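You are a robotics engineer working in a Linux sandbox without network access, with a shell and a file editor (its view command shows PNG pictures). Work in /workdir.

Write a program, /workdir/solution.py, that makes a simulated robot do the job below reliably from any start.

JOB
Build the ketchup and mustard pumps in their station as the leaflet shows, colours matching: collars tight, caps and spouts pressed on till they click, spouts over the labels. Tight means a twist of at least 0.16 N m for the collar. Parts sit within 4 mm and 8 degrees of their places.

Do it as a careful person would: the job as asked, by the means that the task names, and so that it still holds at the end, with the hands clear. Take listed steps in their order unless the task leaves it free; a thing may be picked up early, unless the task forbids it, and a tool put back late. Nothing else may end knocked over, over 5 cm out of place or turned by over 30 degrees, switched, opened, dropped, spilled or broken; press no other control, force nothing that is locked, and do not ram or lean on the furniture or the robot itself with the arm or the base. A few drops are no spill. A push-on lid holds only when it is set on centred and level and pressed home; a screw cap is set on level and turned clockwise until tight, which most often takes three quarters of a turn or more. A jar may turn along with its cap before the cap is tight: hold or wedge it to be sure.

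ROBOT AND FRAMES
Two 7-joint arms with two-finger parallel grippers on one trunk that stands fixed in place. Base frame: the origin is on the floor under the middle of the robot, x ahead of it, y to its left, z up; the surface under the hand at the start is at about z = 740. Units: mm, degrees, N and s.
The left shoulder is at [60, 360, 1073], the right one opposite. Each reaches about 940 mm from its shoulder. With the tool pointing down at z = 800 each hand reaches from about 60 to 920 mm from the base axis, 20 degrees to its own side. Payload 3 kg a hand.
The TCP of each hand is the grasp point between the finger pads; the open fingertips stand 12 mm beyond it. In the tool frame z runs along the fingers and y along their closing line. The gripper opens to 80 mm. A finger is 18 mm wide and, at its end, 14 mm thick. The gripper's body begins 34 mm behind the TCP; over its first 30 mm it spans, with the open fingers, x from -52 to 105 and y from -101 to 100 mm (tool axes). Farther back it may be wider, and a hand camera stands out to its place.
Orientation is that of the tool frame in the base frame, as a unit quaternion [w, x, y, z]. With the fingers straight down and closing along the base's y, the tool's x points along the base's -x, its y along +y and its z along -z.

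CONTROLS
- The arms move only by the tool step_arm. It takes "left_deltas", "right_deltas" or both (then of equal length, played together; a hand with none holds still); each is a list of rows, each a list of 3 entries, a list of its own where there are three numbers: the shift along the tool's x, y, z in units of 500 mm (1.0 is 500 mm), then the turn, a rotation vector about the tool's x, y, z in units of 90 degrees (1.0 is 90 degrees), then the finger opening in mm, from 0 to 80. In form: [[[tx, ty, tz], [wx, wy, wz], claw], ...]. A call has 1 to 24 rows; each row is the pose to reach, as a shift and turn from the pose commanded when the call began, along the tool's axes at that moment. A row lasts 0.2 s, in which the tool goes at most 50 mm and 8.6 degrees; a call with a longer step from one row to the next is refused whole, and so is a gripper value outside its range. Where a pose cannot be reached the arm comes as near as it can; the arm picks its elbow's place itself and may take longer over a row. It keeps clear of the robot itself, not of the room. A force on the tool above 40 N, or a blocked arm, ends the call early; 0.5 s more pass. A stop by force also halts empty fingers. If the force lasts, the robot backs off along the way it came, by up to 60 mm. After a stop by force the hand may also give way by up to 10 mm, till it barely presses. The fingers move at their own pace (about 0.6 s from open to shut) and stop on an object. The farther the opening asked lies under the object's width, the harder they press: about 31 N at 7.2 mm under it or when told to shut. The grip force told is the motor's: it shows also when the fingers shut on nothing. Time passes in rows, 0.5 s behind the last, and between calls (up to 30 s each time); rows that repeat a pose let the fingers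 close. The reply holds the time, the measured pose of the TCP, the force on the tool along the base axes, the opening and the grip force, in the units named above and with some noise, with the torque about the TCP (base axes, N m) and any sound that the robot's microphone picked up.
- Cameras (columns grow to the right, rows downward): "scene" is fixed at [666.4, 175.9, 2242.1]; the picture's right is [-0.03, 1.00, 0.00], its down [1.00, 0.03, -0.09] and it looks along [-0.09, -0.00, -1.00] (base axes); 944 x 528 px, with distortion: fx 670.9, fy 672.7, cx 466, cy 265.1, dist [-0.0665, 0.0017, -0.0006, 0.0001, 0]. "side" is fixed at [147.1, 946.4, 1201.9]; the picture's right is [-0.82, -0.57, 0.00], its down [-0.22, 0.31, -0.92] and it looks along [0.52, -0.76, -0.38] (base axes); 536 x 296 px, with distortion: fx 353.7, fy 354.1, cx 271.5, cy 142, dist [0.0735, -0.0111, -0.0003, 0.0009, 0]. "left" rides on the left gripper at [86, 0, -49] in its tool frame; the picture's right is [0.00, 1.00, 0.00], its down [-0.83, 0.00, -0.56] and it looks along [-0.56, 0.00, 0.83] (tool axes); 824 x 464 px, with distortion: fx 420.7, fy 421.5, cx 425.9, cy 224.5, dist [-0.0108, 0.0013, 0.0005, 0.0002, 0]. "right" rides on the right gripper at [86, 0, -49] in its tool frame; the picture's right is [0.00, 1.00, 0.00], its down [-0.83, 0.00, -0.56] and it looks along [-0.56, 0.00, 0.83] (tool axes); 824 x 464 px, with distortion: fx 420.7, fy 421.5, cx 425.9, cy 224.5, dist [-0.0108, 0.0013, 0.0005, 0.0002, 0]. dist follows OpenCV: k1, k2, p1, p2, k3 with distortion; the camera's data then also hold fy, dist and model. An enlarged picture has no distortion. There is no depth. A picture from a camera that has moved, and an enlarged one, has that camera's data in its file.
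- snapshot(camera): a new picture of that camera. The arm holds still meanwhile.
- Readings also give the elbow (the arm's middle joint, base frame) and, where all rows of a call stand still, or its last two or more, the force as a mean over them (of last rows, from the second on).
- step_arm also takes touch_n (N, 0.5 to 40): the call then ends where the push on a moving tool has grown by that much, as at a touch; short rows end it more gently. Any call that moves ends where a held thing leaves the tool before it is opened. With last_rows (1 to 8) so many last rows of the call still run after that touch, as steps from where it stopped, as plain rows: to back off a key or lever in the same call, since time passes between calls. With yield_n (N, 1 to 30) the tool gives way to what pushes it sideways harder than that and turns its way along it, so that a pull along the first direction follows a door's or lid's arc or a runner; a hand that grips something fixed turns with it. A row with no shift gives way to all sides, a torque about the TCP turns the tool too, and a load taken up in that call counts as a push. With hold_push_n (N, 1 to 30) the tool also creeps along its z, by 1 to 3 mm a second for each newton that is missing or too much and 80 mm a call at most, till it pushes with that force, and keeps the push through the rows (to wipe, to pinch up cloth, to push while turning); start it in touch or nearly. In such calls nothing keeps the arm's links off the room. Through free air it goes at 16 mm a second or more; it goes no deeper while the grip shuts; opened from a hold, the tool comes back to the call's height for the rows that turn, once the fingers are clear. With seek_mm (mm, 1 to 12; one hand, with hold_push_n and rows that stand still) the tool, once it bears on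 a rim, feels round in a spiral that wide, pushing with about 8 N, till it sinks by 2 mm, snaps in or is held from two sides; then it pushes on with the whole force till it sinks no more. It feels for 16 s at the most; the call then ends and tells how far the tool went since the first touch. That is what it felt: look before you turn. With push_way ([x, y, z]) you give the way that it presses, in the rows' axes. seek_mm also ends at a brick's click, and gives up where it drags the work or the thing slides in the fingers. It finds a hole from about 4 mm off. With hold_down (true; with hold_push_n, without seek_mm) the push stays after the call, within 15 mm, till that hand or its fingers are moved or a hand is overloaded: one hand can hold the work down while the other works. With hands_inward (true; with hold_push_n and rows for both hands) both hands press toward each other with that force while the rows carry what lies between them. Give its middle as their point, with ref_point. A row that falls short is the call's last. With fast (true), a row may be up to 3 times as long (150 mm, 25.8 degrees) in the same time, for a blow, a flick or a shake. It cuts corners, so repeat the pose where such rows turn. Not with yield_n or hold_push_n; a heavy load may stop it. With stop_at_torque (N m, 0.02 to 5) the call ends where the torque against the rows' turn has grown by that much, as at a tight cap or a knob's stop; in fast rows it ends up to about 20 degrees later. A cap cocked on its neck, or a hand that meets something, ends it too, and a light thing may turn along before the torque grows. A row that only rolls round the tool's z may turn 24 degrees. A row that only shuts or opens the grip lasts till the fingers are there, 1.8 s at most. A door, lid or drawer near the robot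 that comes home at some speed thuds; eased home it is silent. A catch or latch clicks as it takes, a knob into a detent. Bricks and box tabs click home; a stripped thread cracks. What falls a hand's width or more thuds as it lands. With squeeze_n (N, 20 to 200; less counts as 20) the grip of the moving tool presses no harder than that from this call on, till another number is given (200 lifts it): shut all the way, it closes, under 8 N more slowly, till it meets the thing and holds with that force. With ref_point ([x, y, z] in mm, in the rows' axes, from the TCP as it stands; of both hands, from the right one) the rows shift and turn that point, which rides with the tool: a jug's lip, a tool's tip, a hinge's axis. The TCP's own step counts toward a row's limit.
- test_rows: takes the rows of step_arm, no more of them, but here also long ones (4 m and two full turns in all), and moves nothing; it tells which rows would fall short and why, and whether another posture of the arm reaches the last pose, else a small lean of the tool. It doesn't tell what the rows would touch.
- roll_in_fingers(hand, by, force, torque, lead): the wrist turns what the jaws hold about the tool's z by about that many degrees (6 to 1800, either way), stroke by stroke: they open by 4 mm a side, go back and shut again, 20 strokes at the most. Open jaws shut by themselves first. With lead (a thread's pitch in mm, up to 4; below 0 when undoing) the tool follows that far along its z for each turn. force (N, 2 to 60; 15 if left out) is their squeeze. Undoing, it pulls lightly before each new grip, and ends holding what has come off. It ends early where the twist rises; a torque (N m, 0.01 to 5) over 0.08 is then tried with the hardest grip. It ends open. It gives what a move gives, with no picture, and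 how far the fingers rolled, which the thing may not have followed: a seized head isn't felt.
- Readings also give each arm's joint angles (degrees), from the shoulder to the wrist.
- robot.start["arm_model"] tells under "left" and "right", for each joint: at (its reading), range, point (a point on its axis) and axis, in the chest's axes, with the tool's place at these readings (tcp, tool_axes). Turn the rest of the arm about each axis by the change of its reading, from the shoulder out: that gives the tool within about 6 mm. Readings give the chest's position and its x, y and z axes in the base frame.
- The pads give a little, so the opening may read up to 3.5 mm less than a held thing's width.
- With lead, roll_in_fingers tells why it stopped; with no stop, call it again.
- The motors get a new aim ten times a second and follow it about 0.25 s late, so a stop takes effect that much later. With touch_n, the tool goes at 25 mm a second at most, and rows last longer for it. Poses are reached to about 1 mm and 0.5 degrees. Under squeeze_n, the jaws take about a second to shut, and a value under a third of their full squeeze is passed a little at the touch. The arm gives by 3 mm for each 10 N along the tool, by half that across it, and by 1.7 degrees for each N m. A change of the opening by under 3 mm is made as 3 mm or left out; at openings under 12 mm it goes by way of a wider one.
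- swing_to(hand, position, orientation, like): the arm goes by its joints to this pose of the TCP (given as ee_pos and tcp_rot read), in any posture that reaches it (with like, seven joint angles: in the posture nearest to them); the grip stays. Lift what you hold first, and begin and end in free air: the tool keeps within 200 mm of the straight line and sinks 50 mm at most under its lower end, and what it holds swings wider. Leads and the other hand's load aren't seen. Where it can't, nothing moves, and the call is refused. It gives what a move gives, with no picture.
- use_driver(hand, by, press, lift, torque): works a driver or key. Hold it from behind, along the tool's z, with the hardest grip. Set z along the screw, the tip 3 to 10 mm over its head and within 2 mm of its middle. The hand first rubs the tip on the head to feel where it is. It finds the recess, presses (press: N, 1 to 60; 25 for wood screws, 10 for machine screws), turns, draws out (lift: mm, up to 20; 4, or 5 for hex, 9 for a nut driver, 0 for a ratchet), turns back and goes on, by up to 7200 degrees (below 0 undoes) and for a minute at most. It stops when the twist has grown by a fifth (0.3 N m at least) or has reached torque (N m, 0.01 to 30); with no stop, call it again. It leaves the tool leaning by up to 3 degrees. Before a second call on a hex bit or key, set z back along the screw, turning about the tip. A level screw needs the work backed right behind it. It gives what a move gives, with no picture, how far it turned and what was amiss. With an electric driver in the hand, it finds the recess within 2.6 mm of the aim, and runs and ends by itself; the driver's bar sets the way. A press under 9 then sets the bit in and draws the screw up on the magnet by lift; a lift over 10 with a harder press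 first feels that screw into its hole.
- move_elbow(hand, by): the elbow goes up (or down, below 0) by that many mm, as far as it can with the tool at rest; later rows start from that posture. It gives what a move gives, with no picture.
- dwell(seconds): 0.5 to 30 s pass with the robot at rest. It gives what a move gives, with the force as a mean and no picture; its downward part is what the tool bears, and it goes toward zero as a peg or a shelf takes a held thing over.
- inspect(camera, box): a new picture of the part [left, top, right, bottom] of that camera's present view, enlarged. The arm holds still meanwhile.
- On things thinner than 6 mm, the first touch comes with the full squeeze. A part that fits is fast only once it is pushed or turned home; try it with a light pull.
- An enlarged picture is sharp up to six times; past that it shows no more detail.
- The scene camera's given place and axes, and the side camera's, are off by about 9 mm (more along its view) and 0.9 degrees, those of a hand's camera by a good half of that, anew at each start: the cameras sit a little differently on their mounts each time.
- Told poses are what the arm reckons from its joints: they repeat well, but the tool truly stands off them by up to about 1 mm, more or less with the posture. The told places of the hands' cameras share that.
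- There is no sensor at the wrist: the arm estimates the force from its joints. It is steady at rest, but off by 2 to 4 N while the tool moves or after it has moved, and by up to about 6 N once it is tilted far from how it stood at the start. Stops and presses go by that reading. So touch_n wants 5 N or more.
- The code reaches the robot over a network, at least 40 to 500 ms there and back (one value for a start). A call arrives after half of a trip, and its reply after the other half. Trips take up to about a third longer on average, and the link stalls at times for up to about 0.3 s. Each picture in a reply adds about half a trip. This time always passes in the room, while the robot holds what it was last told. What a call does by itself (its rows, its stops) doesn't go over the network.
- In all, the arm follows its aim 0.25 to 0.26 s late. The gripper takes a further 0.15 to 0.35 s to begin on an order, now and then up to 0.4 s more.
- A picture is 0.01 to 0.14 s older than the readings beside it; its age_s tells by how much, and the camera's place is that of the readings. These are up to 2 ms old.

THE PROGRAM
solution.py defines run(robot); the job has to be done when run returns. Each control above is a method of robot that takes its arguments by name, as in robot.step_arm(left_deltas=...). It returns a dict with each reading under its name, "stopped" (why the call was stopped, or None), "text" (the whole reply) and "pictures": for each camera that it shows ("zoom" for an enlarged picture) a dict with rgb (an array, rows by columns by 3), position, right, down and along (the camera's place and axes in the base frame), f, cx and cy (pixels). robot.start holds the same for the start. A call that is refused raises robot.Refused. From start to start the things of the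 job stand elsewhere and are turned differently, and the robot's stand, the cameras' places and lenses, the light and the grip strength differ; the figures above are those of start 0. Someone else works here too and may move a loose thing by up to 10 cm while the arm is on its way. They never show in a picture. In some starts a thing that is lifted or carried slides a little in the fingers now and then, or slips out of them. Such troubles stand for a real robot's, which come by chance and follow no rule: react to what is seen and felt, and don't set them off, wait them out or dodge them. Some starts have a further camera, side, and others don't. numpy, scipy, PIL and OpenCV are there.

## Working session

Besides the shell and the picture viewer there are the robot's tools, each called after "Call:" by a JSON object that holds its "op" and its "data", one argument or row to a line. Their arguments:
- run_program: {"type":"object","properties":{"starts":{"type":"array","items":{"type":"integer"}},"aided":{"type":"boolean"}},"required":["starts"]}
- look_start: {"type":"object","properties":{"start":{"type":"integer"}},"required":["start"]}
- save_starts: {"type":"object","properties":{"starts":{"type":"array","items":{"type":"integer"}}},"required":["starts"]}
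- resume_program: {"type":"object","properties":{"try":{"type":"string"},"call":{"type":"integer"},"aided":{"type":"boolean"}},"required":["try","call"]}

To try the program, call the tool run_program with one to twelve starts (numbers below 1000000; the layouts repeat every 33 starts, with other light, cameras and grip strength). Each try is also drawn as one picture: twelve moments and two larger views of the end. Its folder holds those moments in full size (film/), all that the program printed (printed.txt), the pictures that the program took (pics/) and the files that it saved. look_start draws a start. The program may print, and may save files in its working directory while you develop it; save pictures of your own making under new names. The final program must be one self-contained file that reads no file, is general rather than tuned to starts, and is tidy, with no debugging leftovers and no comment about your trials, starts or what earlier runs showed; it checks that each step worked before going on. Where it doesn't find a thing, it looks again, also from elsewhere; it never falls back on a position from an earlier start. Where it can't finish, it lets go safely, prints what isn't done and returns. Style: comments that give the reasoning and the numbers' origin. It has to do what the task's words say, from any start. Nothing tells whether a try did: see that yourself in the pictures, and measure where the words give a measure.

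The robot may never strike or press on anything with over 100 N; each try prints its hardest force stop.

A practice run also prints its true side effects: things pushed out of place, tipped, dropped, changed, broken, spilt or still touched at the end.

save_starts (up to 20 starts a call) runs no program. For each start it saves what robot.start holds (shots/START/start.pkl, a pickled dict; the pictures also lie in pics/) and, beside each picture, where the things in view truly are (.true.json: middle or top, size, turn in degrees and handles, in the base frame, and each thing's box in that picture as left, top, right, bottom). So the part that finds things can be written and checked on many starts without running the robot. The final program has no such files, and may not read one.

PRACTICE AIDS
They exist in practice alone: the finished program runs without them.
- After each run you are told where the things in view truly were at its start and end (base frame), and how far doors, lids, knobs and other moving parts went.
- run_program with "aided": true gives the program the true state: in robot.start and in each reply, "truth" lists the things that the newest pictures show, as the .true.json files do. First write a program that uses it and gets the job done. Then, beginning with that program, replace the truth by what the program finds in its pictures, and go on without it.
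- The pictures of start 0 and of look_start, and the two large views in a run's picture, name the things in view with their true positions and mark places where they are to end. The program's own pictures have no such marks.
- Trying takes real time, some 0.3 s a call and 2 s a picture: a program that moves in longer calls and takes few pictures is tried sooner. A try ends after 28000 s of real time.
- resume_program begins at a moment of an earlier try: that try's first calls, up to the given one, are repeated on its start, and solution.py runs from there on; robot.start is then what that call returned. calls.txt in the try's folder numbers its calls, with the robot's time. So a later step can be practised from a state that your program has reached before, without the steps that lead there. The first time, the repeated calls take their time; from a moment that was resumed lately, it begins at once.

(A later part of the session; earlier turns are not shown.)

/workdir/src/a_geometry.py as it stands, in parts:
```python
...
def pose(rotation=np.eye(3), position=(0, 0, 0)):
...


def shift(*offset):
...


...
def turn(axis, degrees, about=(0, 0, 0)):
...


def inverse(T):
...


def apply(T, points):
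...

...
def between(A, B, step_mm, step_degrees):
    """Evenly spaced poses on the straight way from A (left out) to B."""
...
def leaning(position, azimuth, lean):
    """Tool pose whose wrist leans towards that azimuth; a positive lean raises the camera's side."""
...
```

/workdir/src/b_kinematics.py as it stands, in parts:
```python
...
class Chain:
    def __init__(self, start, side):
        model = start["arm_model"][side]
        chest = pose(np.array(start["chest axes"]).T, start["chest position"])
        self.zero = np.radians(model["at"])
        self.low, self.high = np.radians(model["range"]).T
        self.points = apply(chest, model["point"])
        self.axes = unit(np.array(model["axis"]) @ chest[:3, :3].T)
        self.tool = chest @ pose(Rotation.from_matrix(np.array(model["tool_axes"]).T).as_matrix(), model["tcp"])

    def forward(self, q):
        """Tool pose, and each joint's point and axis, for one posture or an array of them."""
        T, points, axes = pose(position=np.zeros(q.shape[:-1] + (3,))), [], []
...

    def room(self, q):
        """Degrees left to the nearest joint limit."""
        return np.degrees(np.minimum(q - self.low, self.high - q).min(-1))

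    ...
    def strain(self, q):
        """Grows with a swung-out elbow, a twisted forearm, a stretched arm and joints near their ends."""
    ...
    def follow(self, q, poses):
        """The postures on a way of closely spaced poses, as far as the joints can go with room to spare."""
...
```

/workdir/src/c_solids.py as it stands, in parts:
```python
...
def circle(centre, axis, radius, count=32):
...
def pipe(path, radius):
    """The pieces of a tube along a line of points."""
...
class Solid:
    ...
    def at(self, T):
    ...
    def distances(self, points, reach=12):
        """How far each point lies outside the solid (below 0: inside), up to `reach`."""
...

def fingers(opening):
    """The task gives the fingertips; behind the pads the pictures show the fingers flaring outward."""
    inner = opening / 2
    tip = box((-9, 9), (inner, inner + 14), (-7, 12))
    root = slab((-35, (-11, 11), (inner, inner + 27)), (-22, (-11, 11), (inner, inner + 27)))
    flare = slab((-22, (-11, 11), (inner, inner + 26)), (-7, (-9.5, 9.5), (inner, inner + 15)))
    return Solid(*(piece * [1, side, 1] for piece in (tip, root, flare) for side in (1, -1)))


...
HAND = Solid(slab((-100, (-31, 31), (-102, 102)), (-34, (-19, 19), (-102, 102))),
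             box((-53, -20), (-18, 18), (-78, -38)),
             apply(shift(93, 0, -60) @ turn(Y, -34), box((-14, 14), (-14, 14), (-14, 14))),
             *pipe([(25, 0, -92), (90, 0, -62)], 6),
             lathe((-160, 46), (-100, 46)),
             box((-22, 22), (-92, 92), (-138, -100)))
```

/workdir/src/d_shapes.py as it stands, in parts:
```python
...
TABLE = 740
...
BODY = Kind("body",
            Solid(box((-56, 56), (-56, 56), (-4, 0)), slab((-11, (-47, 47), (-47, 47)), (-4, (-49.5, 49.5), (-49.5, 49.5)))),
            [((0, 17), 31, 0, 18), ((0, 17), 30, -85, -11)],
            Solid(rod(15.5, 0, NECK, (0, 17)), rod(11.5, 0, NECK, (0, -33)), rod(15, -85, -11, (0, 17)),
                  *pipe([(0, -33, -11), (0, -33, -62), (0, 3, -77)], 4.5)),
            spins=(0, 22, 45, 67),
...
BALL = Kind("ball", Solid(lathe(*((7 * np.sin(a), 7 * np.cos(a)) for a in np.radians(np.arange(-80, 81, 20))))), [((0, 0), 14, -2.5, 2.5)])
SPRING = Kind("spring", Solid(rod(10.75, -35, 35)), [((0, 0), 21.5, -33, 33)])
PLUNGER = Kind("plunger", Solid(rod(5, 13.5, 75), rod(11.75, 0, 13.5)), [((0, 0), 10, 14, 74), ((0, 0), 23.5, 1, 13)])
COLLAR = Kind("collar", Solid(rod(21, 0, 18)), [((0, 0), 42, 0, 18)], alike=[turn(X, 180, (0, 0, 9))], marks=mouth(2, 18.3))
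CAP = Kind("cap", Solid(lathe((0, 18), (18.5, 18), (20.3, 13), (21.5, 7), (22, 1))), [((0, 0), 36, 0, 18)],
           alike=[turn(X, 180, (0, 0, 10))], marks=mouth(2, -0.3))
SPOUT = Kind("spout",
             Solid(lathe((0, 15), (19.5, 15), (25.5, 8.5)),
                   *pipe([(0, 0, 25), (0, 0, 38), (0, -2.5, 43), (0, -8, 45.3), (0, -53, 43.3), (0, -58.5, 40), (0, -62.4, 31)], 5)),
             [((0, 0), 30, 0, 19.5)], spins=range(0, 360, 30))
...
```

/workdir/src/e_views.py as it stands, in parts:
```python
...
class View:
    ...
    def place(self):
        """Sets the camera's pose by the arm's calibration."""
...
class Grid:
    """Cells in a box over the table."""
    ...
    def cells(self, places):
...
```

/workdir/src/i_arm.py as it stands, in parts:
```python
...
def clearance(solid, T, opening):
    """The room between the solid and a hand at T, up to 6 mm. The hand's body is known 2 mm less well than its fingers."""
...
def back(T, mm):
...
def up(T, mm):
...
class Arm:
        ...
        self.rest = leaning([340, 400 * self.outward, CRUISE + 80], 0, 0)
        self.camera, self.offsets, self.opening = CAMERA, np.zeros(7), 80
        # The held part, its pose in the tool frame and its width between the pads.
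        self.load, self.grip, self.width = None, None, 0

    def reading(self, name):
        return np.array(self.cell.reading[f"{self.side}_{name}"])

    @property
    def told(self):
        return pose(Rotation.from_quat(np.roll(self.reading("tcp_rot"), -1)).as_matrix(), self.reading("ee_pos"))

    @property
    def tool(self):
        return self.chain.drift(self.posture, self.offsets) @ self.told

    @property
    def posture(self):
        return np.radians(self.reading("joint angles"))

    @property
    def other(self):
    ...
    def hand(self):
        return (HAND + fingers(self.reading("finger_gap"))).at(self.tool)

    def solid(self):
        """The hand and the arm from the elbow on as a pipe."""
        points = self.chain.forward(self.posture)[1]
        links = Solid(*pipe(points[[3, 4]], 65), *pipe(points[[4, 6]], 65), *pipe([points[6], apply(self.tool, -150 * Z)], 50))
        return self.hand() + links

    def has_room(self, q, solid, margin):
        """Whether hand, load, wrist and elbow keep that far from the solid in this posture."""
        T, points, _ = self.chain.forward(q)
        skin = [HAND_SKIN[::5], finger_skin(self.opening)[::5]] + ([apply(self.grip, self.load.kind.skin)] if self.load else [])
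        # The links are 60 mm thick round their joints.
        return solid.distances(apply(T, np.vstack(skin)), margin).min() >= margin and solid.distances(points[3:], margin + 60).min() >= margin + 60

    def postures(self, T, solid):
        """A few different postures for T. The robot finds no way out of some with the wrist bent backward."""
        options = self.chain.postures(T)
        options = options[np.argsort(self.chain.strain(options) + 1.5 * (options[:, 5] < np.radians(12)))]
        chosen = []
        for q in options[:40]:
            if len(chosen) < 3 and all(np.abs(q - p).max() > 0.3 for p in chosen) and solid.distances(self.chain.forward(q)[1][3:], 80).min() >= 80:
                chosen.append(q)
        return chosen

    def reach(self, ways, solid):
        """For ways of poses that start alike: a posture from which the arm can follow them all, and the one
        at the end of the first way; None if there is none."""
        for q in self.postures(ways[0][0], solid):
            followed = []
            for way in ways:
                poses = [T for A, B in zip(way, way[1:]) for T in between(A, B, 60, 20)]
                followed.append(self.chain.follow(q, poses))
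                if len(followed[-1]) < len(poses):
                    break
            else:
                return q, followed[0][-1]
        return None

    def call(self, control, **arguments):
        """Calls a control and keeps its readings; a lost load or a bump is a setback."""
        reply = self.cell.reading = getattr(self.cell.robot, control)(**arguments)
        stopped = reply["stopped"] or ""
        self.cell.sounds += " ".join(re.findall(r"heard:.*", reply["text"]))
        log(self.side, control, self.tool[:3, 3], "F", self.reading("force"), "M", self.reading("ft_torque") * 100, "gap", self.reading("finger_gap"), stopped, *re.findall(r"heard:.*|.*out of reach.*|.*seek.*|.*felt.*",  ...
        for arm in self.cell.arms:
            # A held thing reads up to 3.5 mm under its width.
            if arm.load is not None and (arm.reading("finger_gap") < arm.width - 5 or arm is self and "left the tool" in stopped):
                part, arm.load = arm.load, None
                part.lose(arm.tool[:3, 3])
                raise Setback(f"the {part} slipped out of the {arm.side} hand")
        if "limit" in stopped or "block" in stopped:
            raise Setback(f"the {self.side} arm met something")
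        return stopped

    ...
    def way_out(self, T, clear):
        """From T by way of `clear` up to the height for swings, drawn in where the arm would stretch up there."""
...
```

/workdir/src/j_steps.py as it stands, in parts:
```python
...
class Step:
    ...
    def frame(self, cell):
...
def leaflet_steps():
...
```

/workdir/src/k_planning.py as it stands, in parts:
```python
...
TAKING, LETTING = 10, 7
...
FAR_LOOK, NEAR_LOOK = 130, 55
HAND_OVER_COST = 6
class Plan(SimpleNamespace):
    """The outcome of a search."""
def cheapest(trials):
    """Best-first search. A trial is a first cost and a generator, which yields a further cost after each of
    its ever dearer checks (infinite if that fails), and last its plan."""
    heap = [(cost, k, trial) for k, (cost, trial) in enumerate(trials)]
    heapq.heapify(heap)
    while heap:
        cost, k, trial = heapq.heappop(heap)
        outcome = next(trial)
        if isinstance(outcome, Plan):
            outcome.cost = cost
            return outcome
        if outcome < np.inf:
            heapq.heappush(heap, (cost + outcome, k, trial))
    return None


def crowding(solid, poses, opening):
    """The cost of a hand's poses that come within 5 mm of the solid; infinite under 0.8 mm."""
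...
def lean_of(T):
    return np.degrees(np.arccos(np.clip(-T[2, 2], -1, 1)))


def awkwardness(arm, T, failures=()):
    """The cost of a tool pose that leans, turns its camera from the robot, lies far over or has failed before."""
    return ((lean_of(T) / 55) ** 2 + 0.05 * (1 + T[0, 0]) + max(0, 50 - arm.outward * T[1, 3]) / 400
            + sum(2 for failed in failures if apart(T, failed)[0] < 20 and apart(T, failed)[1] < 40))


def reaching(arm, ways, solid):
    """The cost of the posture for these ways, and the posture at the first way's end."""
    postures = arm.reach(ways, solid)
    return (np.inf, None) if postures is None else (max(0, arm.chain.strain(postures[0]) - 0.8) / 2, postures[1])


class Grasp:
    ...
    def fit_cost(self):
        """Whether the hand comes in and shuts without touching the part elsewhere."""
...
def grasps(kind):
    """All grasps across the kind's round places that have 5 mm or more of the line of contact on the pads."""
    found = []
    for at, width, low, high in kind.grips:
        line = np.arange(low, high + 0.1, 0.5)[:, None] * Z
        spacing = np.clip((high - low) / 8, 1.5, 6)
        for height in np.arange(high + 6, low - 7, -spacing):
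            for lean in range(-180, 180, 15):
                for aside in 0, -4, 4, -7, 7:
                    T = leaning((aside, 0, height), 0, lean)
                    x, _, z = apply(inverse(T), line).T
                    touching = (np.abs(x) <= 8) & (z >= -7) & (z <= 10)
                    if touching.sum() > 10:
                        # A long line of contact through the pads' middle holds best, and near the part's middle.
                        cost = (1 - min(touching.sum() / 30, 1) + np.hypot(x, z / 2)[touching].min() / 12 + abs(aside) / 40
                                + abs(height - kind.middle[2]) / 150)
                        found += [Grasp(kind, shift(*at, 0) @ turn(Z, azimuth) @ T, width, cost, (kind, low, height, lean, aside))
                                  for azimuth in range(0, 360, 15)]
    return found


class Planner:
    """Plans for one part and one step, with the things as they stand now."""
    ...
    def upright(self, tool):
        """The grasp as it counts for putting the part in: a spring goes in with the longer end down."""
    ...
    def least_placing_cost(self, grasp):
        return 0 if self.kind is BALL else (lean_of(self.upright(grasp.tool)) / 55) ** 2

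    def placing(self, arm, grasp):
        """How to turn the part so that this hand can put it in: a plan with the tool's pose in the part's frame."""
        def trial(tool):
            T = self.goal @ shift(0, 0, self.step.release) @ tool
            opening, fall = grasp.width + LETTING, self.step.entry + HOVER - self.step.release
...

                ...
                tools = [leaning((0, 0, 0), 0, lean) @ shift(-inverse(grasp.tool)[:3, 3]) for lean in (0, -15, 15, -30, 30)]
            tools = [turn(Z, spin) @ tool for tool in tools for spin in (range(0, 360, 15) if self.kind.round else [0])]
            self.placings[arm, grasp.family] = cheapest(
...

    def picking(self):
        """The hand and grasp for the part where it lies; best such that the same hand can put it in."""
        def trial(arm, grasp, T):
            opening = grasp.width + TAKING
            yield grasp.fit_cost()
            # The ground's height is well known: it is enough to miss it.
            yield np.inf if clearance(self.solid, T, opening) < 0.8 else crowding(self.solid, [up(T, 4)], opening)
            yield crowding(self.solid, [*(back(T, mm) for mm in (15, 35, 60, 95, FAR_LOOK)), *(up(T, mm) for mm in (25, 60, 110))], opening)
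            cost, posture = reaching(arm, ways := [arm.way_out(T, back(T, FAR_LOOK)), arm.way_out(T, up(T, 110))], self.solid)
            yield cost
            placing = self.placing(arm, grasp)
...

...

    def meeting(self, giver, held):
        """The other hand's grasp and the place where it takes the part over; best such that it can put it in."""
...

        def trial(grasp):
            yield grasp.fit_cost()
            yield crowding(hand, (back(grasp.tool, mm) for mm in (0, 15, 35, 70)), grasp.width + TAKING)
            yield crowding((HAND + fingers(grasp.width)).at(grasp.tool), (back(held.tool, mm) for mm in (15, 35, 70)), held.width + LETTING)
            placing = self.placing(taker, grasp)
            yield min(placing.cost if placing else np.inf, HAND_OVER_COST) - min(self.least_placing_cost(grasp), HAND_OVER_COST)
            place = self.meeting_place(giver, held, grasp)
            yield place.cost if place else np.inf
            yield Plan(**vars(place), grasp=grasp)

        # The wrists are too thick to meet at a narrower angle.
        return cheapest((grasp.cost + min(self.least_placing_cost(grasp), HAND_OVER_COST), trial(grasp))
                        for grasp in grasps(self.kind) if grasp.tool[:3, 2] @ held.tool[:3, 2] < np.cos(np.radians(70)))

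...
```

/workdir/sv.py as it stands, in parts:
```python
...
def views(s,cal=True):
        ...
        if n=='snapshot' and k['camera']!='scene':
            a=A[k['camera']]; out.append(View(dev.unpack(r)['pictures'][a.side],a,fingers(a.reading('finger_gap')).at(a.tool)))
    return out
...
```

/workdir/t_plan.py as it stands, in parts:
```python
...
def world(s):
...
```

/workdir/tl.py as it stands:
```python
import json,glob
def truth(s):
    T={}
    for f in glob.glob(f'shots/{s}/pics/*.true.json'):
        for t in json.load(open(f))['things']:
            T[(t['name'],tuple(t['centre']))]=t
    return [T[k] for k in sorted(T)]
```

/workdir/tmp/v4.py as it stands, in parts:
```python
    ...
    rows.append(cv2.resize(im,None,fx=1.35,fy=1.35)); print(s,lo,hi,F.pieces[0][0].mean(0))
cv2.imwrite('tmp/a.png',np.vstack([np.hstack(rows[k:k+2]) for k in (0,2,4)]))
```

```bash
cd /workdir && cat > tmp/p1.py <<'EOF'
import sys; sys.path.insert(0,'/workdir')
from t_plan import *
import cProfile,pstats,signal
for k in (BODY,BALL,SPRING,PLUNGER,COLLAR,CAP,SPOUT):
    t=time.time(); print(k.name,len(grasps(k)),'%.1f'%(time.time()-t),end='; ')
def h(*a): raise TimeoutError
signal.signal(signal.SIGALRM,h)
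cell=world(int(sys.argv[1]))
for step in leaflet_steps():
    c=[p for p in cell.parts if p.kind is step.kind and not p.built and p.shade in(step.colour,'steel') and p.pose is not None]
    if not c: continue
    part=max(c,key=lambda p:p.pose[1,3]*(1 if step.colour=='red' else -1)); t=time.time(); P=Planner(cell,part,step)
    pr=cProfile.Profile(); signal.alarm(8)
    try: pr.enable(); plan=P.picking(); r=plan and '%.2f'%plan.cost
    except TimeoutError: r='TO'
    pr.disable(); signal.alarm(0); S=pstats.Stats(pr).stats
    print(step.name,part.pose[:3,3].round(),r,'%.1f'%(time.time()-t),{k[2]:(v[0],round(v[3],1)) for k,v in S.items() if k[2] in('clearance','reach','placing','meeting','awkwardness','fit_cost')},flush=True)
    part.pose=step.frame(cell)@shift(0,0,step.seat); part.built=True
EOF
python tmp/p1.py 0
```

```text
body 67128 2.0; ball 18960 0.6; spring 33984 1.0; plunger 63504 1.8; collar 29232 0.8; cap 29232 0.9; spout 28944 1.0; red pump's body [721. 494. 840.] 0.47 2.6 {'reach': (57, 0.6), 'placing': (28, 0.4), 'fit_cost': (865, 0.3), 'awkwardness': (61564, 0.5), 'clearance': (1714, 0.5)}
yellow pump's body [ 720. -196.  839.] TO 8.0 {'reach': (578, 3.3), 'placing': (286, 1.3), 'fit_cost': (5587, 1.3), 'awkwardness': (61822, 0.5), 'clearance': (11407, 2.9)}
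red pump's barrel ball [593. 218. 747.] None 2.6 {'reach': (26, 0.2), 'fit_cost': (10944, 0.4), 'awkwardness': (10944, 0.2), 'clearance': (12090, 2.0)}
yellow pump's barrel ball [ 491. -133.  747.] 1.38 1.8 {'reach': (260, 0.5), 'placing': (6, 1.1), 'fit_cost': (3171, 0.0), 'awkwardness': (11544, 0.1), 'clearance': (4978, 0.9)}
red pump's spring [821. 311. 775.] 0.75 3.8 {'reach': (172, 0.7), 'placing': (4, 0.1), 'fit_cost': (1136, 0.1), 'awkwardness': (31176, 0.3), 'clearance': (2668, 1.7)}
yellow pump's spring [ 704. -293.  775.] 1.30 6.6 {'reach': (511, 3.1), 'placing': (88, 1.1), 'fit_cost': (2991, 0.2), 'awkwardness': (31680, 0.4), 'clearance': (7293, 2.0)}
red pump's plunger [558. 292. 743.] 0.04 1.6 {'reach': (2, 0.0), 'placing': (1, 0.0), 'fit_cost': (12, 0.1), 'awkwardness': (58008, 0.6), 'clearance': (26, 0.1)}
yellow pump's plunger [493. 213. 741.] 0.04 1.4 {'reach': (2, 0.0), 'placing': (1, 0.0), 'fit_cost': (11, 0.0), 'awkwardness': (58008, 0.5), 'clearance': (18, 0.0)}
red pump's collar [458. 466. 740.] TO 8.0 {'reach': (336, 4.7), 'placing': (287, 0.5), 'fit_cost': (2839, 0.3), 'awkwardness': (26840, 0.2), 'clearance': (7211, 2.3)}
red pump's cap [493. 544. 744.] 0.65 2.2 {'reach': (79, 0.8), 'placing': (1, 0.0), 'fit_cost': (943, 0.2), 'awkwardness': (26272, 0.2), 'clearance': (1928, 0.7)}
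yellow pump's cap [ 822. -101.  739.] TO 8.0 {'reach': (236, 0.4), 'fit_cost': (25931, 0.9), 'awkwardness': (26024, 0.3), 'clearance': (30135, 6.3)}
red pump's outlet ball [574.  59. 747.] None 1.9 {'fit_cost': (10944, 0.0), 'awkwardness': (10944, 0.1), 'clearance': (10944, 1.6)}
yellow pump's outlet ball [685. -32. 755.] None 2.5 {'fit_cost': (10944, 0.0), 'awkwardness': (10944, 0.1), 'clearance': (10944, 2.1)}
red pump's spout [528. 512. 769.] TO 8.0 {'reach': (99, 1.5), 'placing': (97, 0.1), 'fit_cost': (1665, 5.2), 'awkwardness': (23453, 0.2), 'clearance': (7073, 5.7)}
yellow pump's spout [549.  39. 761.] TO 8.0 {'reach': (125, 1.6), 'placing': (112, 0.0), 'fit_cost': (5625, 3.5), 'awkwardness': (24050, 0.3), 'clearance': (8906, 5.3)}
```

```bash
cd /workdir && cat > tmp/p2.py <<'EOF'
import sys; sys.path.insert(0,'/workdir')
from t_plan import *
cell=world(0); S=cell.solid(); print(cell.station[:3,3])
for side,p in ((0,(593,218,754)),(1,(720,-196,852)),(1,(745,-10,852)),(0,(458,466,760)),(1,(822,-101,755))):
    arm=cell.arms[side]
    for az,lean in ((0,0),(90,0),(-90,0),(180,0),(0,-20),(180,20)):
        T=leaning(p,az,lean); t=time.time(); Q=arm.chain.postures(T); P=arm.postures(T,S); t1=time.time()-t
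        way=arm.way_out(T,back(T,130)); poses=[T for A,B in zip(way,way[1:]) for T in between(A,B,60,20)]
        t=time.time(); F=[len(arm.chain.follow(q,poses)) for q in P]
        print(p,az,lean,len(Q),len(P),F,len(poses),np.degrees(P[0]) if P else '',arm.chain.strain(P[0]).round(2) if P else '','%.0f %.0f ms'%(t1*1e3,(time.time()-t)*1e3))
EOF
python tmp/p2.py
```

```text
[736.6 133.5 835. ]
(593, 218, 754) 0 0 32 0 [] 6   7 0 ms
(593, 218, 754) 90 0 19 0 [] 6   5 0 ms
(593, 218, 754) -90 0 32 0 [] 6   6 0 ms
(593, 218, 754) 180 0 30 0 [] 6   6 0 ms
(593, 218, 754) 0 -20 72 0 [] 6   8 0 ms
(593, 218, 754) 180 20 66 0 [] 6   8 0 ms
(720, -196, 852) 0 0 25 3 [4, 4, 4] 4 [10.5 38.4  3.9 96.2 -3.4 45.5 16. ] 0.01 2 8 ms
(720, -196, 852) 90 0 25 3 [4, 4, 4] 4 [ 10.5  38.4   4.   96.2  -3.4  45.5 -74. ] 0.01 3 10 ms
(720, -196, 852) -90 0 17 3 [4, 4, 4] 4 [ 25.7  39.2 -13.4  96.   11.7  46.1  97. ] 0.12 3 12 ms
(720, -196, 852) 180 0 25 3 [4, 4, 4] 4 [  10.5   38.4    3.9   96.2   -3.4   45.5 -164. ] 0.01 3 10 ms
(720, -196, 852) 0 -20 35 3 [5, 5, 5] 5 [ 13.9  33.9  -0.6 111.5 -15.8  15.7  28. ] 0.03 3 14 ms
(720, -196, 852) 180 20 30 3 [5, 5, 5] 5 [  13.9   33.9   -0.6  111.5  -15.8   15.7 -152. ] 0.03 3 14 ms
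(745, -10, 852) 0 0 16 3 [5, 5, 5] 5 [21.1 56.4  9.6 64.1 -9.2 60.1 31. ] 0.05 3 14 ms
(745, -10, 852) 90 0 16 3 [5, 5, 5] 5 [ 21.1  56.5   9.6  64.1  -9.2  60.1 -59. ] 0.05 3 12 ms
(745, -10, 852) -90 0 8 3 [5, 5, 5] 5 [ 52.6  65.9 -45.2  62.   44.4  67.9 100. ] 0.69 3 14 ms
(745, -10, 852) 180 0 16 3 [5, 5, 5] 5 [  21.1   56.5    9.6   64.1   -9.2   60.1 -149. ] 0.05 3 12 ms
(745, -10, 852) 0 -20 25 3 [5, 5, 5] 5 [ 26.9  47.3   1.   85.7 -19.6  30.5  43. ] 0.08 3 14 ms
(745, -10, 852) 180 20 25 3 [5, 5, 5] 5 [  26.9   47.4    1.    85.7  -19.6   30.5 -137. ] 0.08 3 14 ms
(458, 466, 760) 0 0 43 3 [6, 6, 6] 6 [ 14.6  24.2 -20.7 148.2  43.3  12.2 -47. ] 0.16 3 17 ms
(458, 466, 760) 90 0 34 3 [6, 6, 6] 6 [ 14.6  24.2 -20.7 148.2  43.3  12.2  43. ] 0.16 3 19 ms
(458, 466, 760) -90 0 43 3 [6, 6, 6] 6 [  14.6   24.2  -20.7  148.2   43.3   12.2 -137. ] 0.16 3 17 ms
(458, 466, 760) 180 0 30 3 [3, 6, 6] 6 [ -46.9   24.7   22.7  147.9  -45.8   13.  -161. ] 0.35 3 16 ms
(458, 466, 760) 0 -20 77 3 [3, 3, 6] 6 [  17.1   26.5  -21.8  141.9  125.3   12.1 -125. ] 0.99 3 14 ms
(458, 466, 760) 180 20 63 3 [3, 2, 4] 6 [ 17.1  26.5 -21.8 141.9 125.3  12.1  55. ] 0.99 3 12 ms
(822, -101, 755) 0 0 0 0 [] 7   2 0 ms
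(822, -101, 755) 90 0 0 0 [] 7   2 0 ms
(822, -101, 755) -90 0 0 0 [] 7   2 0 ms
(822, -101, 755) 180 0 0 0 [] 7   2 0 ms
(822, -101, 755) 0 -20 21 0 [] 6   6 0 ms
(822, -101, 755) 180 20 21 0 [] 6   7 0 ms
```

```bash
cd /workdir && cat > tmp/p2.py <<'EOF'
import sys; sys.path.insert(0,'/workdir')
from t_plan import *
cell=world(0); S=cell.solid(); arm=cell.arms[0]; c=arm.chain
print(apply(inverse(c.tool),c.points)); print(c.points, np.degrees(c.low),np.degrees(c.high))
T=leaning((593,218,754),0,0); q=c.postures(T)[0]; P=c.forward(q)[1]; print(P,S.distances(P[3:],80))
print(np.linalg.norm(P[3]-P[0]),np.linalg.norm(P[4]-P[3]))
EOF
python tmp/p2.py
```

```text
[[ 412.4  154.6   -1.5]
 [ 412.4  154.6   -1.5]
 [ 511.1  175.1 -301. ]
 [ 437.7  147.8 -327.1]
 [  83.7   27.3 -206.9]
 [  83.7   27.3 -206.9]
 [  -0.     0.  -100. ]]
[[  60.1  360.  1073. ]
 [  60.1  360.  1073. ]
 [ -37.9  380.3 1372.7]
 [  35.4  353.  1398.6]
 [ 389.3  232.7 1277.7]
 [ 389.3  232.7 1277.7]
 [ 472.8  205.5 1170.6]] [-164.  -99. -164.    6. -164.  -33. -209.] [164.  99. 164. 174. 164. 179. 119.]
[[  60.1  360.  1073. ]
 [  60.1  360.  1073. ]
 [ 235.2  327.5 1334. ]
 [ 301.1  309.8 1287.7]
 [ 509.7  246.6  960.9]
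 [ 509.7  246.6  960.9]
 [ 593.   218.   854. ]] [80.  80.  80.  69.7]
326.6101134637199 392.79263275559936
```

```bash
cd /workdir && python - <<'EOF'
p='src/b_kinematics.py'; t=open(p).read()
t=t.replace('''    def room(self, q):''','''    def spine(self, q):
        """Points inside the links, from the elbow by the wrist to the last joint's housing."""
        T, points, _ = self.forward(q)
        return np.vstack([np.linspace(points[3], points[4], 4), apply(T, self.wrist[2] * Z)])

    def spans(self, T):
        """A quick test, for one pose or an array of them, whether the arm is long enough."""
        shoulder = inverse(T)[..., :3, :] @ np.r_[self.points[0], 1]
        beside = np.linalg.norm(shoulder[..., :2], axis=-1) - np.linalg.norm(self.wrist[:2])
        return np.hypot(beside, shoulder[..., 2] - self.wrist[2]) < self.length - 3

    def room(self, q):''')
t=t.replace('''model["tcp"])
''','''model["tcp"])
        self.wrist = apply(inverse(self.tool), self.points[4])
        self.length = np.linalg.norm(np.diff(self.points[[0, 3, 4]], axis=0), axis=1).sum()
''')
open(p,'w').write(t)
p='src/i_arm.py'; t=open(p).read()
t=t.replace('''        points = self.chain.forward(self.posture)[1]
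        links = Solid(*pipe(points[[3, 4]], 65), *pipe(points[[4, 6]], 65), *pipe([points[6], apply(self.tool, -150 * Z)], 50))
        return self.hand() + links
''','''        spine = self.chain.spine(self.posture)
        return self.hand() + Solid(*pipe(spine[[0, 3]], 65), *pipe(spine[3:], 65), *pipe(apply(self.tool, [-290 * Z, -150 * Z]), 55))
''')
t=t.replace("        T, points, _ = self.chain.forward(q)\n        skin","        skin")
t=t.replace("        return solid.distances(apply(T, np.vstack(skin)), margin).min() >= margin and solid.distances(points[3:], margin + 60).min() >= margin + 60",
"        return (solid.distances(apply(self.chain.forward(q)[0], np.vstack(skin)), margin).min() >= margin\n                and solid.distances(self.chain.spine(q), margin + 60).min() >= margin + 60)")
t=t.replace("solid.distances(self.chain.forward(q)[1][3:], 80).min() >= 80","solid.distances(self.chain.spine(q), 80).min() >= 80")
t=t.replace('''        for q in self.postures(ways[0][0], solid):
            followed''','''        for q in self.postures(ways[0][0], solid) if self.chain.spans(np.concatenate(ways)).all() else []:
            followed''')
open(p,'w').write(t)

p='src/k_planning.py'; t=open(p).read()
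t=t.replace('''    its ever dearer checks (infinite if that fails), and last its plan."""
    heap = [(cost, k, trial) for k, (cost, trial) in enumerate(trials)]
    heapq.heapify(heap)
    while heap:
        cost, k, trial = heapq.heappop(heap)''','''    its ever dearer checks (infinite if that fails), and last its plan. Each check passed earns a head start,
    so that the search doesn't weigh all that is nearly as good."""
    heap = [(cost, k, cost, trial) for k, (cost, trial) in enumerate(trials)]
    heapq.heapify(heap)
    while heap:
        rank, k, cost, trial = heapq.heappop(heap)''')
t=t.replace("heapq.heappush(heap, (cost + outcome, k, trial))","heapq.heappush(heap, (rank + outcome - 0.06, k, cost + outcome, trial))")
t=t.replace("np.degrees(np.arccos(np.clip(-T[2, 2], -1, 1)))","np.degrees(np.arccos(np.clip(-T[..., 2, 2], -1, 1)))")
i=t.index('def awkwardness'); j=t.index('def reaching')
t=t[:i]+'''def awkwardness(arm, T, failures):
    """The costs of tool poses that lean, turn the camera from the robot, lie far over or have failed before."""
    cost = (lean_of(T) / 55) ** 2 + 0.05 * (1 + T[..., 0, 0]) + np.maximum(0, 50 - arm.outward * T[..., 1, 3]) / 400
    for failed in failures:
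        cost = cost + 2 * (np.abs(T - failed) / [0.6, 0.6, 0.6, 30] < 1).all((-1, -2))
    return np.where(arm.chain.spans(T), cost, np.inf)


'''+t[j:]
t=t.replace("for k, (cost, trial) in enumerate(trials)]","for k, (cost, trial) in enumerate(trials) if cost < np.inf]")
t=t.replace("spacing = np.clip((high - low) / 8, 1.5, 6)","spacing = np.clip((high - low) / 7, 1.5, 7)")
t=t.replace("for aside in 0, -4, 4, -7, 7:","for aside in (0, -4, 4, -7, 7) if kind is BALL else (0, -6, 6):")
i=t.index("            tools = [turn(Z, spin) @ tool for tool"); j=t.index("    def meeting(self")
t=t[:i]+'''            tools = np.array([turn(Z, spin) @ tool for tool in tools for spin in (range(0, 360, 15) if self.kind.round else [0])])
            costs = awkwardness(arm, self.goal @ shift(0, 0, self.step.release) @ tools, self.part.failures)
            self.placings[arm, grasp.family] = cheapest((cost, trial(tool)) for cost, tool in zip(costs, tools) if lean_of(tool) < 100)
        return self.placings[arm, grasp.family]

    def placing_cost(self, arm, grasp):
        """What putting the part in, or else handing it over, costs beyond the least."""
        placing = self.placing(arm, grasp)
        return min(placing.cost if placing else np.inf, HAND_OVER_COST) - self.least_placing_cost(grasp)

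    def picking(self):
        """The hand and grasp for the part where it lies; best such that the same hand can put it in."""
        def trial(arm, grasp, T):
            opening = grasp.width + TAKING
            # The ground's height is well known: it is enough to miss it.
            yield np.inf if clearance(self.solid, T, opening) < 0.8 else crowding(self.solid, [up(T, 4)], opening) + grasp.fit_cost()
            yield self.placing_cost(arm, grasp)
            yield crowding(self.solid, [*(back(T, mm) for mm in (15, 35, 60, 95, FAR_LOOK)), *(up(T, mm) for mm in (25, 60, 110))], opening)
            cost, posture = reaching(arm, ways := [arm.way_out(T, back(T, FAR_LOOK)), arm.way_out(T, up(T, 110))], self.solid)
            yield cost
            yield 0 if self.placing(arm, grasp) or next(patience, 0) and self.meeting(arm, grasp) else HAND_OVER_COST
            yield Plan(arm=arm, grasp=grasp, gate=ways[0][-1], posture=posture)

        # The search for a meeting is long where it fails; after some, a part is taken in the hope of one.
        patience = iter([1] * 12)
        tools = self.part.pose @ np.array([grasp.tool for grasp in grasps(self.kind)])
        # Most grasps fail plainly, with the hand from below or a fingertip in the table.
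        tips = tools[:, 2, 3] + 12 * tools[:, 2, 2] - 9 * np.abs(tools[:, 2, 0]) - 26 * np.abs(tools[:, 2, 1])
        possible = np.flatnonzero((lean_of(tools) < (50 if self.kind is BALL else 80)) & (tips > TABLE))
        return cheapest((cost + grasp.cost + self.least_placing_cost(grasp), trial(arm, grasp, T)) for arm in self.cell.arms
                        for grasp, T, cost in zip([grasps(self.kind)[k] for k in possible], tools[possible],
                                                  awkwardness(arm, tools[possible], self.part.failures)))

'''+t[j:]
t=t.replace("return 0 if self.kind is BALL else (lean_of(self.upright(grasp.tool)) / 55) ** 2","return 0 if self.kind is BALL else min((lean_of(self.upright(grasp.tool)) / 55) ** 2, HAND_OVER_COST)")
t=t.replace('''            yield grasp.fit_cost()
            yield crowding(hand, (back(grasp.tool, mm) for mm in (0, 15, 35, 70)), grasp.width + TAKING)
            yield crowding((HAND + fingers(grasp.width)).at(grasp.tool), (back(held.tool, mm) for mm in (15, 35, 70)), held.width + LETTING)
            placing = self.placing(taker, grasp)
            yield min(placing.cost if placing else np.inf, HAND_OVER_COST) - min(self.least_placing_cost(grasp), HAND_OVER_COST)
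''','''            yield crowding(hand, (back(grasp.tool, mm) for mm in (0, 15, 35, 70)), grasp.width + TAKING)
            yield grasp.fit_cost()
            yield self.placing_cost(taker, grasp)
            yield crowding((HAND + fingers(grasp.width)).at(grasp.tool), (back(held.tool, mm) for mm in (15, 35, 70)), held.width + LETTING)
''')
t=t.replace("grasp.cost + min(self.least_placing_cost(grasp), HAND_OVER_COST), trial(grasp))","grasp.cost + self.least_placing_cost(grasp), trial(grasp))")
t=t.replace("            yield place.cost if place else np.inf\n","            yield 0 if place else np.inf\n")
open(p,'w').write(t)
p='src/c_solids.py'; t=open(p).read()
t=t.replace("def fingers(opening):","@lru_cache(64)\ndef fingers(opening):")
open(p,'w').write(t)
p='src/i_arm.py'; t=open(p).read()
t=t.replace('fingers(self.reading("finger_gap"))','fingers(self.gap)').replace('arm.reading("finger_gap") <','arm.gap <').replace('"gap", self.reading("finger_gap")','"gap", self.gap')
t=t.replace('''    @property
    def other(self):''','''    @property
    def gap(self):
        return float(self.reading("finger_gap"))

    @property
    def other(self):''')
open(p,'w').write(t)
EOF
sed -i "s/a.reading('finger_gap')/a.gap/" sv.py; sed -i 's/signal.alarm(8)/signal.alarm(20)/' tmp/p1.py; python tmp/p1.py 0
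```

```text
body 34824 1.3; ball 18960 0.7; spring 17496 0.6; plunger 33192 1.0; collar 15360 0.4; cap 15360 0.4; spout 15360 0.4; red pump's body [721. 494. 840.] 0.45 0.8 {'reach': (2, 0.0), 'fit_cost': (341, 0.1), 'placing': (2, 0.0), 'awkwardness': (3, 0.0), 'clearance': (1157, 0.5)}
yellow pump's body [ 720. -196.  839.] 1.85 6.7 {'reach': (53, 0.4), 'fit_cost': (4061, 1.8), 'placing': (828, 0.7), 'awkwardness': (829, 0.1), 'clearance': (17965, 5.5)}
red pump's barrel ball [593. 218. 747.] 0.87 0.1 {'reach': (2, 0.0), 'fit_cost': (1, 0.0), 'placing': (2, 0.0), 'awkwardness': (3, 0.0), 'clearance': (37, 0.1)}
yellow pump's barrel ball [ 491. -133.  747.] 1.38 0.2 {'reach': (6, 0.1), 'fit_cost': (9, 0.0), 'placing': (6, 0.1), 'awkwardness': (6, 0.0), 'clearance': (327, 0.1)}
red pump's spring [821. 311. 775.] 0.12 0.6 {'reach': (3, 0.0), 'fit_cost': (3, 0.0), 'placing': (3, 0.1), 'awkwardness': (4, 0.0), 'clearance': (91, 0.1)}
yellow pump's spring [ 704. -293.  775.] 1.32 1.0 {'reach': (19, 0.2), 'fit_cost': (174, 0.1), 'placing': (133, 0.3), 'awkwardness': (39, 0.0), 'clearance': (1758, 0.4)}
red pump's plunger [558. 292. 743.] 0.05 0.3 {'reach': (2, 0.0), 'fit_cost': (15, 0.0), 'placing': (2, 0.0), 'awkwardness': (3, 0.0), 'clearance': (57, 0.1)}
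yellow pump's plunger [493. 213. 741.] 0.05 0.3 {'reach': (2, 0.0), 'fit_cost': (17, 0.0), 'placing': (2, 0.0), 'awkwardness': (3, 0.0), 'clearance': (50, 0.0)}
red pump's collar [458. 466. 740.] 1.59 1.3 {'reach': (2, 0.0), 'fit_cost': (379, 0.1), 'placing': (379, 0.5), 'awkwardness': (39, 0.0), 'clearance': (1998, 1.1)}
red pump's cap [493. 544. 744.] 0.09 0.2 {'reach': (2, 0.0), 'fit_cost': (1, 0.0), 'placing': (2, 0.0), 'awkwardness': (3, 0.0), 'clearance': (22, 0.1)}
yellow pump's cap [ 822. -101.  739.] 6.92 4.5 {'reach': (3, 0.0), 'fit_cost': (253, 0.1), 'placing': (254, 0.1), 'awkwardness': (47, 0.0), 'meeting': (1, 4.3), 'clearance': (6579, 3.9)}
red pump's outlet ball [574.  59. 747.] None 0.1 {'awkwardness': (2, 0.0), 'clearance': (948, 0.1)}
yellow pump's outlet ball [685. -32. 755.] None 1.3 {'awkwardness': (2, 0.0), 'clearance': (6338, 1.2)}
red pump's spout [528. 512. 769.] 6.07 3.8 {'reach': (3, 0.0), 'fit_cost': (244, 0.6), 'placing': (241, 0.1), 'awkwardness': (242, 0.0), 'meeting': (1, 2.6), 'clearance': (13913, 3.2)}
yellow pump's spout [549.  39. 761.] 6.06 3.3 {'reach': (3, 0.0), 'fit_cost': (349, 0.0), 'placing': (346, 0.1), 'awkwardness': (347, 0.0), 'meeting': (1, 2.6), 'clearance': (12354, 2.7)}
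```

```bash
cd /workdir && timeout 560 python t_plan.py 0 1 2 3 4 5 6 7 8 9 > tmp/o1 & cd /workdir; timeout 560 python t_plan.py 10 11 12 13 14 16 17 22 23 > tmp/o2; wait; cat tmp/o1 tmp/o2
```

```text
0 bo l1>0 c0.5 | bo l30>30 c1.9 t6 | ba l0>0 c0.9 | ba l0>0 c1.4 | sp l2>0 c0.1 | sp r27>30 c1.3 | pl l0>0 c0.1 t4 | pl l0>0 c0.1 | co l39>45 c1.6 t4 | ca l2>15 c0.1 | ca r18>H>H c6.9 t7 | ba NONE[574.  59. 747.] | ba NONE[685. -32. 755.] | sp l6>H>H c6.1 t6 | sp l7>H>H c6.1 t5
1 bo l3>H>30 c6.4 t11 | bo r1>0 c0.9 | ba l15>0 c1.5 | ba NONE[ 513. -405.  747.] | sp l34>75 c3.7 | sp r2>0 c0.5 | pl l1>0 c0.2 | pl r1>0 c0.5 | co l45>45 c2.2 | co r16>H>H c6.4 t6 | ca l8>15 c0.5 | ca r1>0 c0.5 | ba r0>0 c1.0 | ba NONE[ 701. -386.  747.] | sp l6>H>0 c6.1 | sp r7>H>0 c6.1
2 bo l31>30 c1.2 | bo r16>H>H c6.6 t37 | ba l0>0 c0.9 | ba l0>0 c1.1 | sp l2>0 c0.1 | sp r14>75 c3.0 | pl l0>0 c0.1 | pl r1>0 c0.6 | co l45>45 c2.0 | co l45>45 c2.5 | ca l2>0 c0.1 | ca r11>15 c0.9 | ba l0>0 c0.9 | ba NONE[814.  -4. 747.] | sp l17>H>H c6.5 t13 | sp r7>H>H c6.0 t5
3 bo l0>0 c0.4 | bo r0>0 c0.6 | ba l15>0 c1.4 | ba r0>0 c1.1 | sp l11>15 c0.2 | sp l31>30 c1.8 | pl l0>0 c0.2 | pl l15>15 c0.4 | co l44>45 c2.0 | co r31>30 c2.6 | ca l1>0 c0.2 | ca r8>15 c0.4 | ba l0>0 c1.0 | ba r0>0 c1.5 | sp NONE[711. 564. 754.] | sp r7>H>H c6.0 t5
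4 bo r58>15 c2.5 | bo r0>0 c0.4 | ba l15>0 c1.4 | ba NONE[748. -98. 747.] | sp l1>0 c0.1 | sp r3>0 c0.2 | pl r0>0 c0.4 | pl r1>0 c0.1 | co l29>30 c2.3 | co r46>45 c2.2 | ca l9>15 c5.1 | ca r3>0 c0.2 | ba l0>0 c1.0 | ba r0>0 c1.0 | sp l10>H>0 c6.0 | sp r15>H>0 c6.1 t14
5 bo l1>0 c0.6 | bo r38>30 c1.4 | ba NONE[536.  98. 747.] | ba r0>0 c0.9 | sp l1>0 c0.4 | sp r1>0 c0.2 | pl r0>0 c0.3 | co l1>0 c0.3 | co r9>H>H c6.3 t6 | ca l9>15 c0.4 | ca r4>0 c0.2 | ba NONE[503.  94. 747.] | ba NONE[ 717. -155.  747.] | sp l6>H>H c6.1 t5 | sp r25>H>0 c6.8
6 bo l0>0 c0.4 | bo r1>0 c0.7 | ba l0>0 c0.9 | ba NONE[ 682. -340.  747.] | sp l1>0 c0.1 | sp l2>0 c0.2 | pl l0>0 c0.1 | pl r0>0 c0.4 | co l28>30 c2.2 | co r47>45 c2.4 | ca l2>0 c0.1 | ca NONE[809.   9. 740.] | ba l0>0 c1.2 | ba r0>0 c1.3 | sp l7>H>H c6.0 t5 | sp r7>H>0 c6.1
7 bo l0>0 c0.4 | bo r31>H>0 c6.9 t3 | ba l0>0 c0.9 | ba r0>0 c0.9 | sp NONE[806.  13. 776.] | sp r3>0 c0.1 | pl l15>15 c0.2 | pl r1>0 c0.1 | co l44>45 c2.0 | co r46>45 c2.1 | ca l2>0 c0.2 | ca r25>30 c1.1 | ba l0>0 c1.2 | ba r0>0 c1.0 | sp l7>H>0 c6.0 | sp r6>H>0 c6.0
8 bo l15>75 c3.9 | bo r1>0 c1.0 | ba NONE[753. 411. 755.] | ba l0>0 c1.1 | sp l7>H>15 c6.4 | sp r3>0 c0.7 | pl l1>0 c0.2 | pl r0>0 c0.7 | co l39>45 c1.6 | co NONE[861.  99. 740.] | ca l11>15 c0.2 | ca r11>15 c1.0 | ba l0>0 c1.2 | ba l0>0 c1.1 | sp l8>H>H c6.4 t14 | sp r1>H>0 c6.2 t3
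9 bo l0>0 c0.4 | bo r26>H>0 c6.6 | ba l0>0 c0.9 | ba r0>0 c1.1 | sp l1>0 c0.2 | sp l2>0 c0.2 | pl l0>0 c0.1 | pl r0>0 c0.3 | co l41>45 c1.9 | co r47>45 c2.5 | ca l3>0 c0.2 | ca l3>0 c0.3 | ba NONE[559.  92. 747.] | ba NONE[552.  34. 747.] | sp NONE[751. 216. 761.] | sp r6>H>H c6.1 t6
10 bo l0>0 c0.4 | bo r1>0 c0.6 | ba l0>0 c0.9 | ba r0>0 c1.1 | sp NONE[880. 399. 750.] | sp r15>H>15 c6.6 | pl l1>0 c0.1 | pl r0>0 c0.4 | co l44>45 c2.0 | co l44>45 c1.9 | ca l4>0 c0.1 | ca r8>15 c0.4 | ba l0>0 c0.9 | ba NONE[649. 164. 747.] | sp l6>H>0 c6.0 t4 | sp r7>H>H c6.1 t6
11 bo l32>30 c1.2 | bo r1>0 c0.7 | ba l0>0 c0.9 | ba r0>0 c1.1 | sp l3>0 c0.2 | sp l30>60 c1.9 | pl l10>H>0 c6.9 | pl r0>0 c0.3 | co l30>30 c2.3 | co r28>30 c2.5 | ca l0>0 c0.3 | ca r13>15 c0.8 | ba l0>0 c0.9 | ba r0>0 c1.1 | sp l10>H>0 c6.1 t5 | sp r8>H>0 c6.1 t4
12 bo l4>H>H c6.5 t34 | bo r1>0 c0.4 | ba l0>0 c1.1 | ba r0>0 c2.7 | sp NONE[818.  -5. 775.] | sp NONE[ 454. -328.  749.] | pl l0>0 c0.1 | pl r0>0 c0.1 | co l17>H>H c6.3 t5 | co r42>45 c1.9 | ca l0>0 c0.2 | ca r1>0 c0.2 | ba l0>0 c1.0 | ba r0>0 c1.1 | sp l7>H>H c6.0 t6 | sp r7>H>H c6.0 t6
13 bo l1>0 c0.4 | bo r15>15 c0.9 | ba l0>0 c0.9 | ba r0>0 c1.1 | sp l3>0 c0.1 | sp r1>0 c0.3 | pl l30>30 c2.0 | pl r9>H>0 c6.5 | co l42>45 c2.0 | co r16>H>H c7.4 t6 | ca l4>0 c0.3 | ca l1>0 c0.1 | ba l0>0 c1.0 | ba NONE[ 754. -245.  755.] | sp l14>H>H c6.1 t12 | sp r9>H>H c6.1 t10
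14 bo l38>30 c1.4 | bo r1>0 c0.9 | ba l15>0 c1.4 | ba r0>0 c1.4 | sp NONE[873. 169. 775.] | sp r2>0 c0.7 | pl l0>0 c0.2 | pl l0>0 c0.1 | co l42>45 c2.0 | co l43>45 c2.2 | ca NONE[782. 296. 748.] | ca r2>0 c0.8 | ba l0>0 c0.9 | ba l0>0 c1.3 | sp l6>H>H c6.0 t6 | sp NONE[826.  45. 761.]
16 bo l0>0 c0.4 | bo r0>0 c0.4 | ba l0>0 c0.9 | ba r0>0 c0.9 | sp l3>0 c0.3 | sp r1>0 c0.2 | pl r0>0 c0.2 | co l2>0 c0.3 | co r42>45 c1.9 | ca l4>0 c0.1 | ca r4>0 c0.1 | ba l0>0 c1.0 | ba NONE[ 478. -218.  747.] | sp l7>H>H c6.1 t5 | sp r6>H>0 c6.0 t3
17 bo l37>30 c1.3 | bo l41>30 c2.1 | ba NONE[450. 808. 747.] | ba r0>0 c1.2 | sp l15>15 c0.3 | sp l4>0 c0.2 | pl l0>0 c0.1 | pl l15>15 c0.3 | co l44>45 c2.3 | co r30>45 c1.6 | ca l7>15 c0.1 | ca l3>0 c0.3 | ba l0>0 c1.0 | ba r0>0 c1.5 | sp l7>H>H c6.1 t5 | sp r8>H>0 c6.0
22 bo l31>30 c1.2 | bo r0>0 c0.4 | ba l0>0 c0.9 | ba r0>0 c0.9 | sp l15>15 c0.3 | sp l31>30 c1.3 | pl l0>0 c0.1 | pl r15>15 c0.2 | co l45>45 c1.9 | co r29>30 c2.3 | ca l17>15 c0.4 | ca r15>15 c0.6 | ba r0>0 c1.3 | ba r0>0 c1.0 | sp l6>H>H c6.3 t21
23 bo l30>30 c1.5 t3 | bo r13>60 c3.5 | ba NONE[872. 365. 755.] | ba r15>0 c1.7 | sp r15>15 c0.9 | sp NONE[ 527. -454.  749.] | pl l30>30 c1.1 | pl r0>0 c0.1 | co l45>45 c2.4 | co r11>H>45 c6.1 t8 | ca l31>30 c1.4 | ca r2>0 c0.2 | ba l15>30 c2.0 | ba r0>0 c1.0 | sp l7>H>H c6.0 t5 | sp r9>H>H c6.0 t7
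```

```bash
cd /workdir && cat > tmp/p3.py <<'EOF'
import sys; sys.path.insert(0,'/workdir')
from t_plan import *
C=[(7,806,13),(12,818,-5),(14,873,169),(10,880,399),(12,454,-328),(23,527,-454),(6,809,9),(14,782,296),(8,861,99),(14,826,45),(9,751,216),(3,711,564),(4,748,-98),(5,536,98),(9,559,92),(10,649,164),(8,753,411),(2,814,-4),(1,701,-386),(0,685,-32),(9,552,34)]
ims=[]
for s,x,y in C:
    cell=world(s); im=np.full((220,220,3),255,np.uint8); g=Grid((x-165,y-165,0),(x+165,y+165,0),1.5)
    for step in leaflet_steps()[:2]:
        p=cell.part(BODY,step.colour); p.pose=step.frame(cell)
    for pc in sorted(cell.solid().pieces,key=lambda p:p[...,2].max()):
        h=pc[...,2].max()-740
        if h>1:
            hull=cv2.convexHull(np.clip(g.cells(pc.reshape(-1,3))[:,1::-1],-5000,5000).astype(np.int32)); v=int(max(0,230-h*1.2))
            cv2.fillConvexPoly(im,hull,(v,v,v)); cv2.polylines(im,[hull],True,(255,0,0))
    cv2.circle(im,(110,110),2,(0,0,255),-1); cv2.putText(im,f'{s} {x},{y}',(2,14),0,.5,(0,0,255)); cv2.rectangle(im,(0,0),(219,219),(0,0,0)); ims.append(im)
cv2.imwrite('tmp/a.png',np.vstack([np.hstack(ims[k:k+7]) for k in(0,7,14)]))
EOF
python tmp/p3.py
```

```text
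(no output)
```

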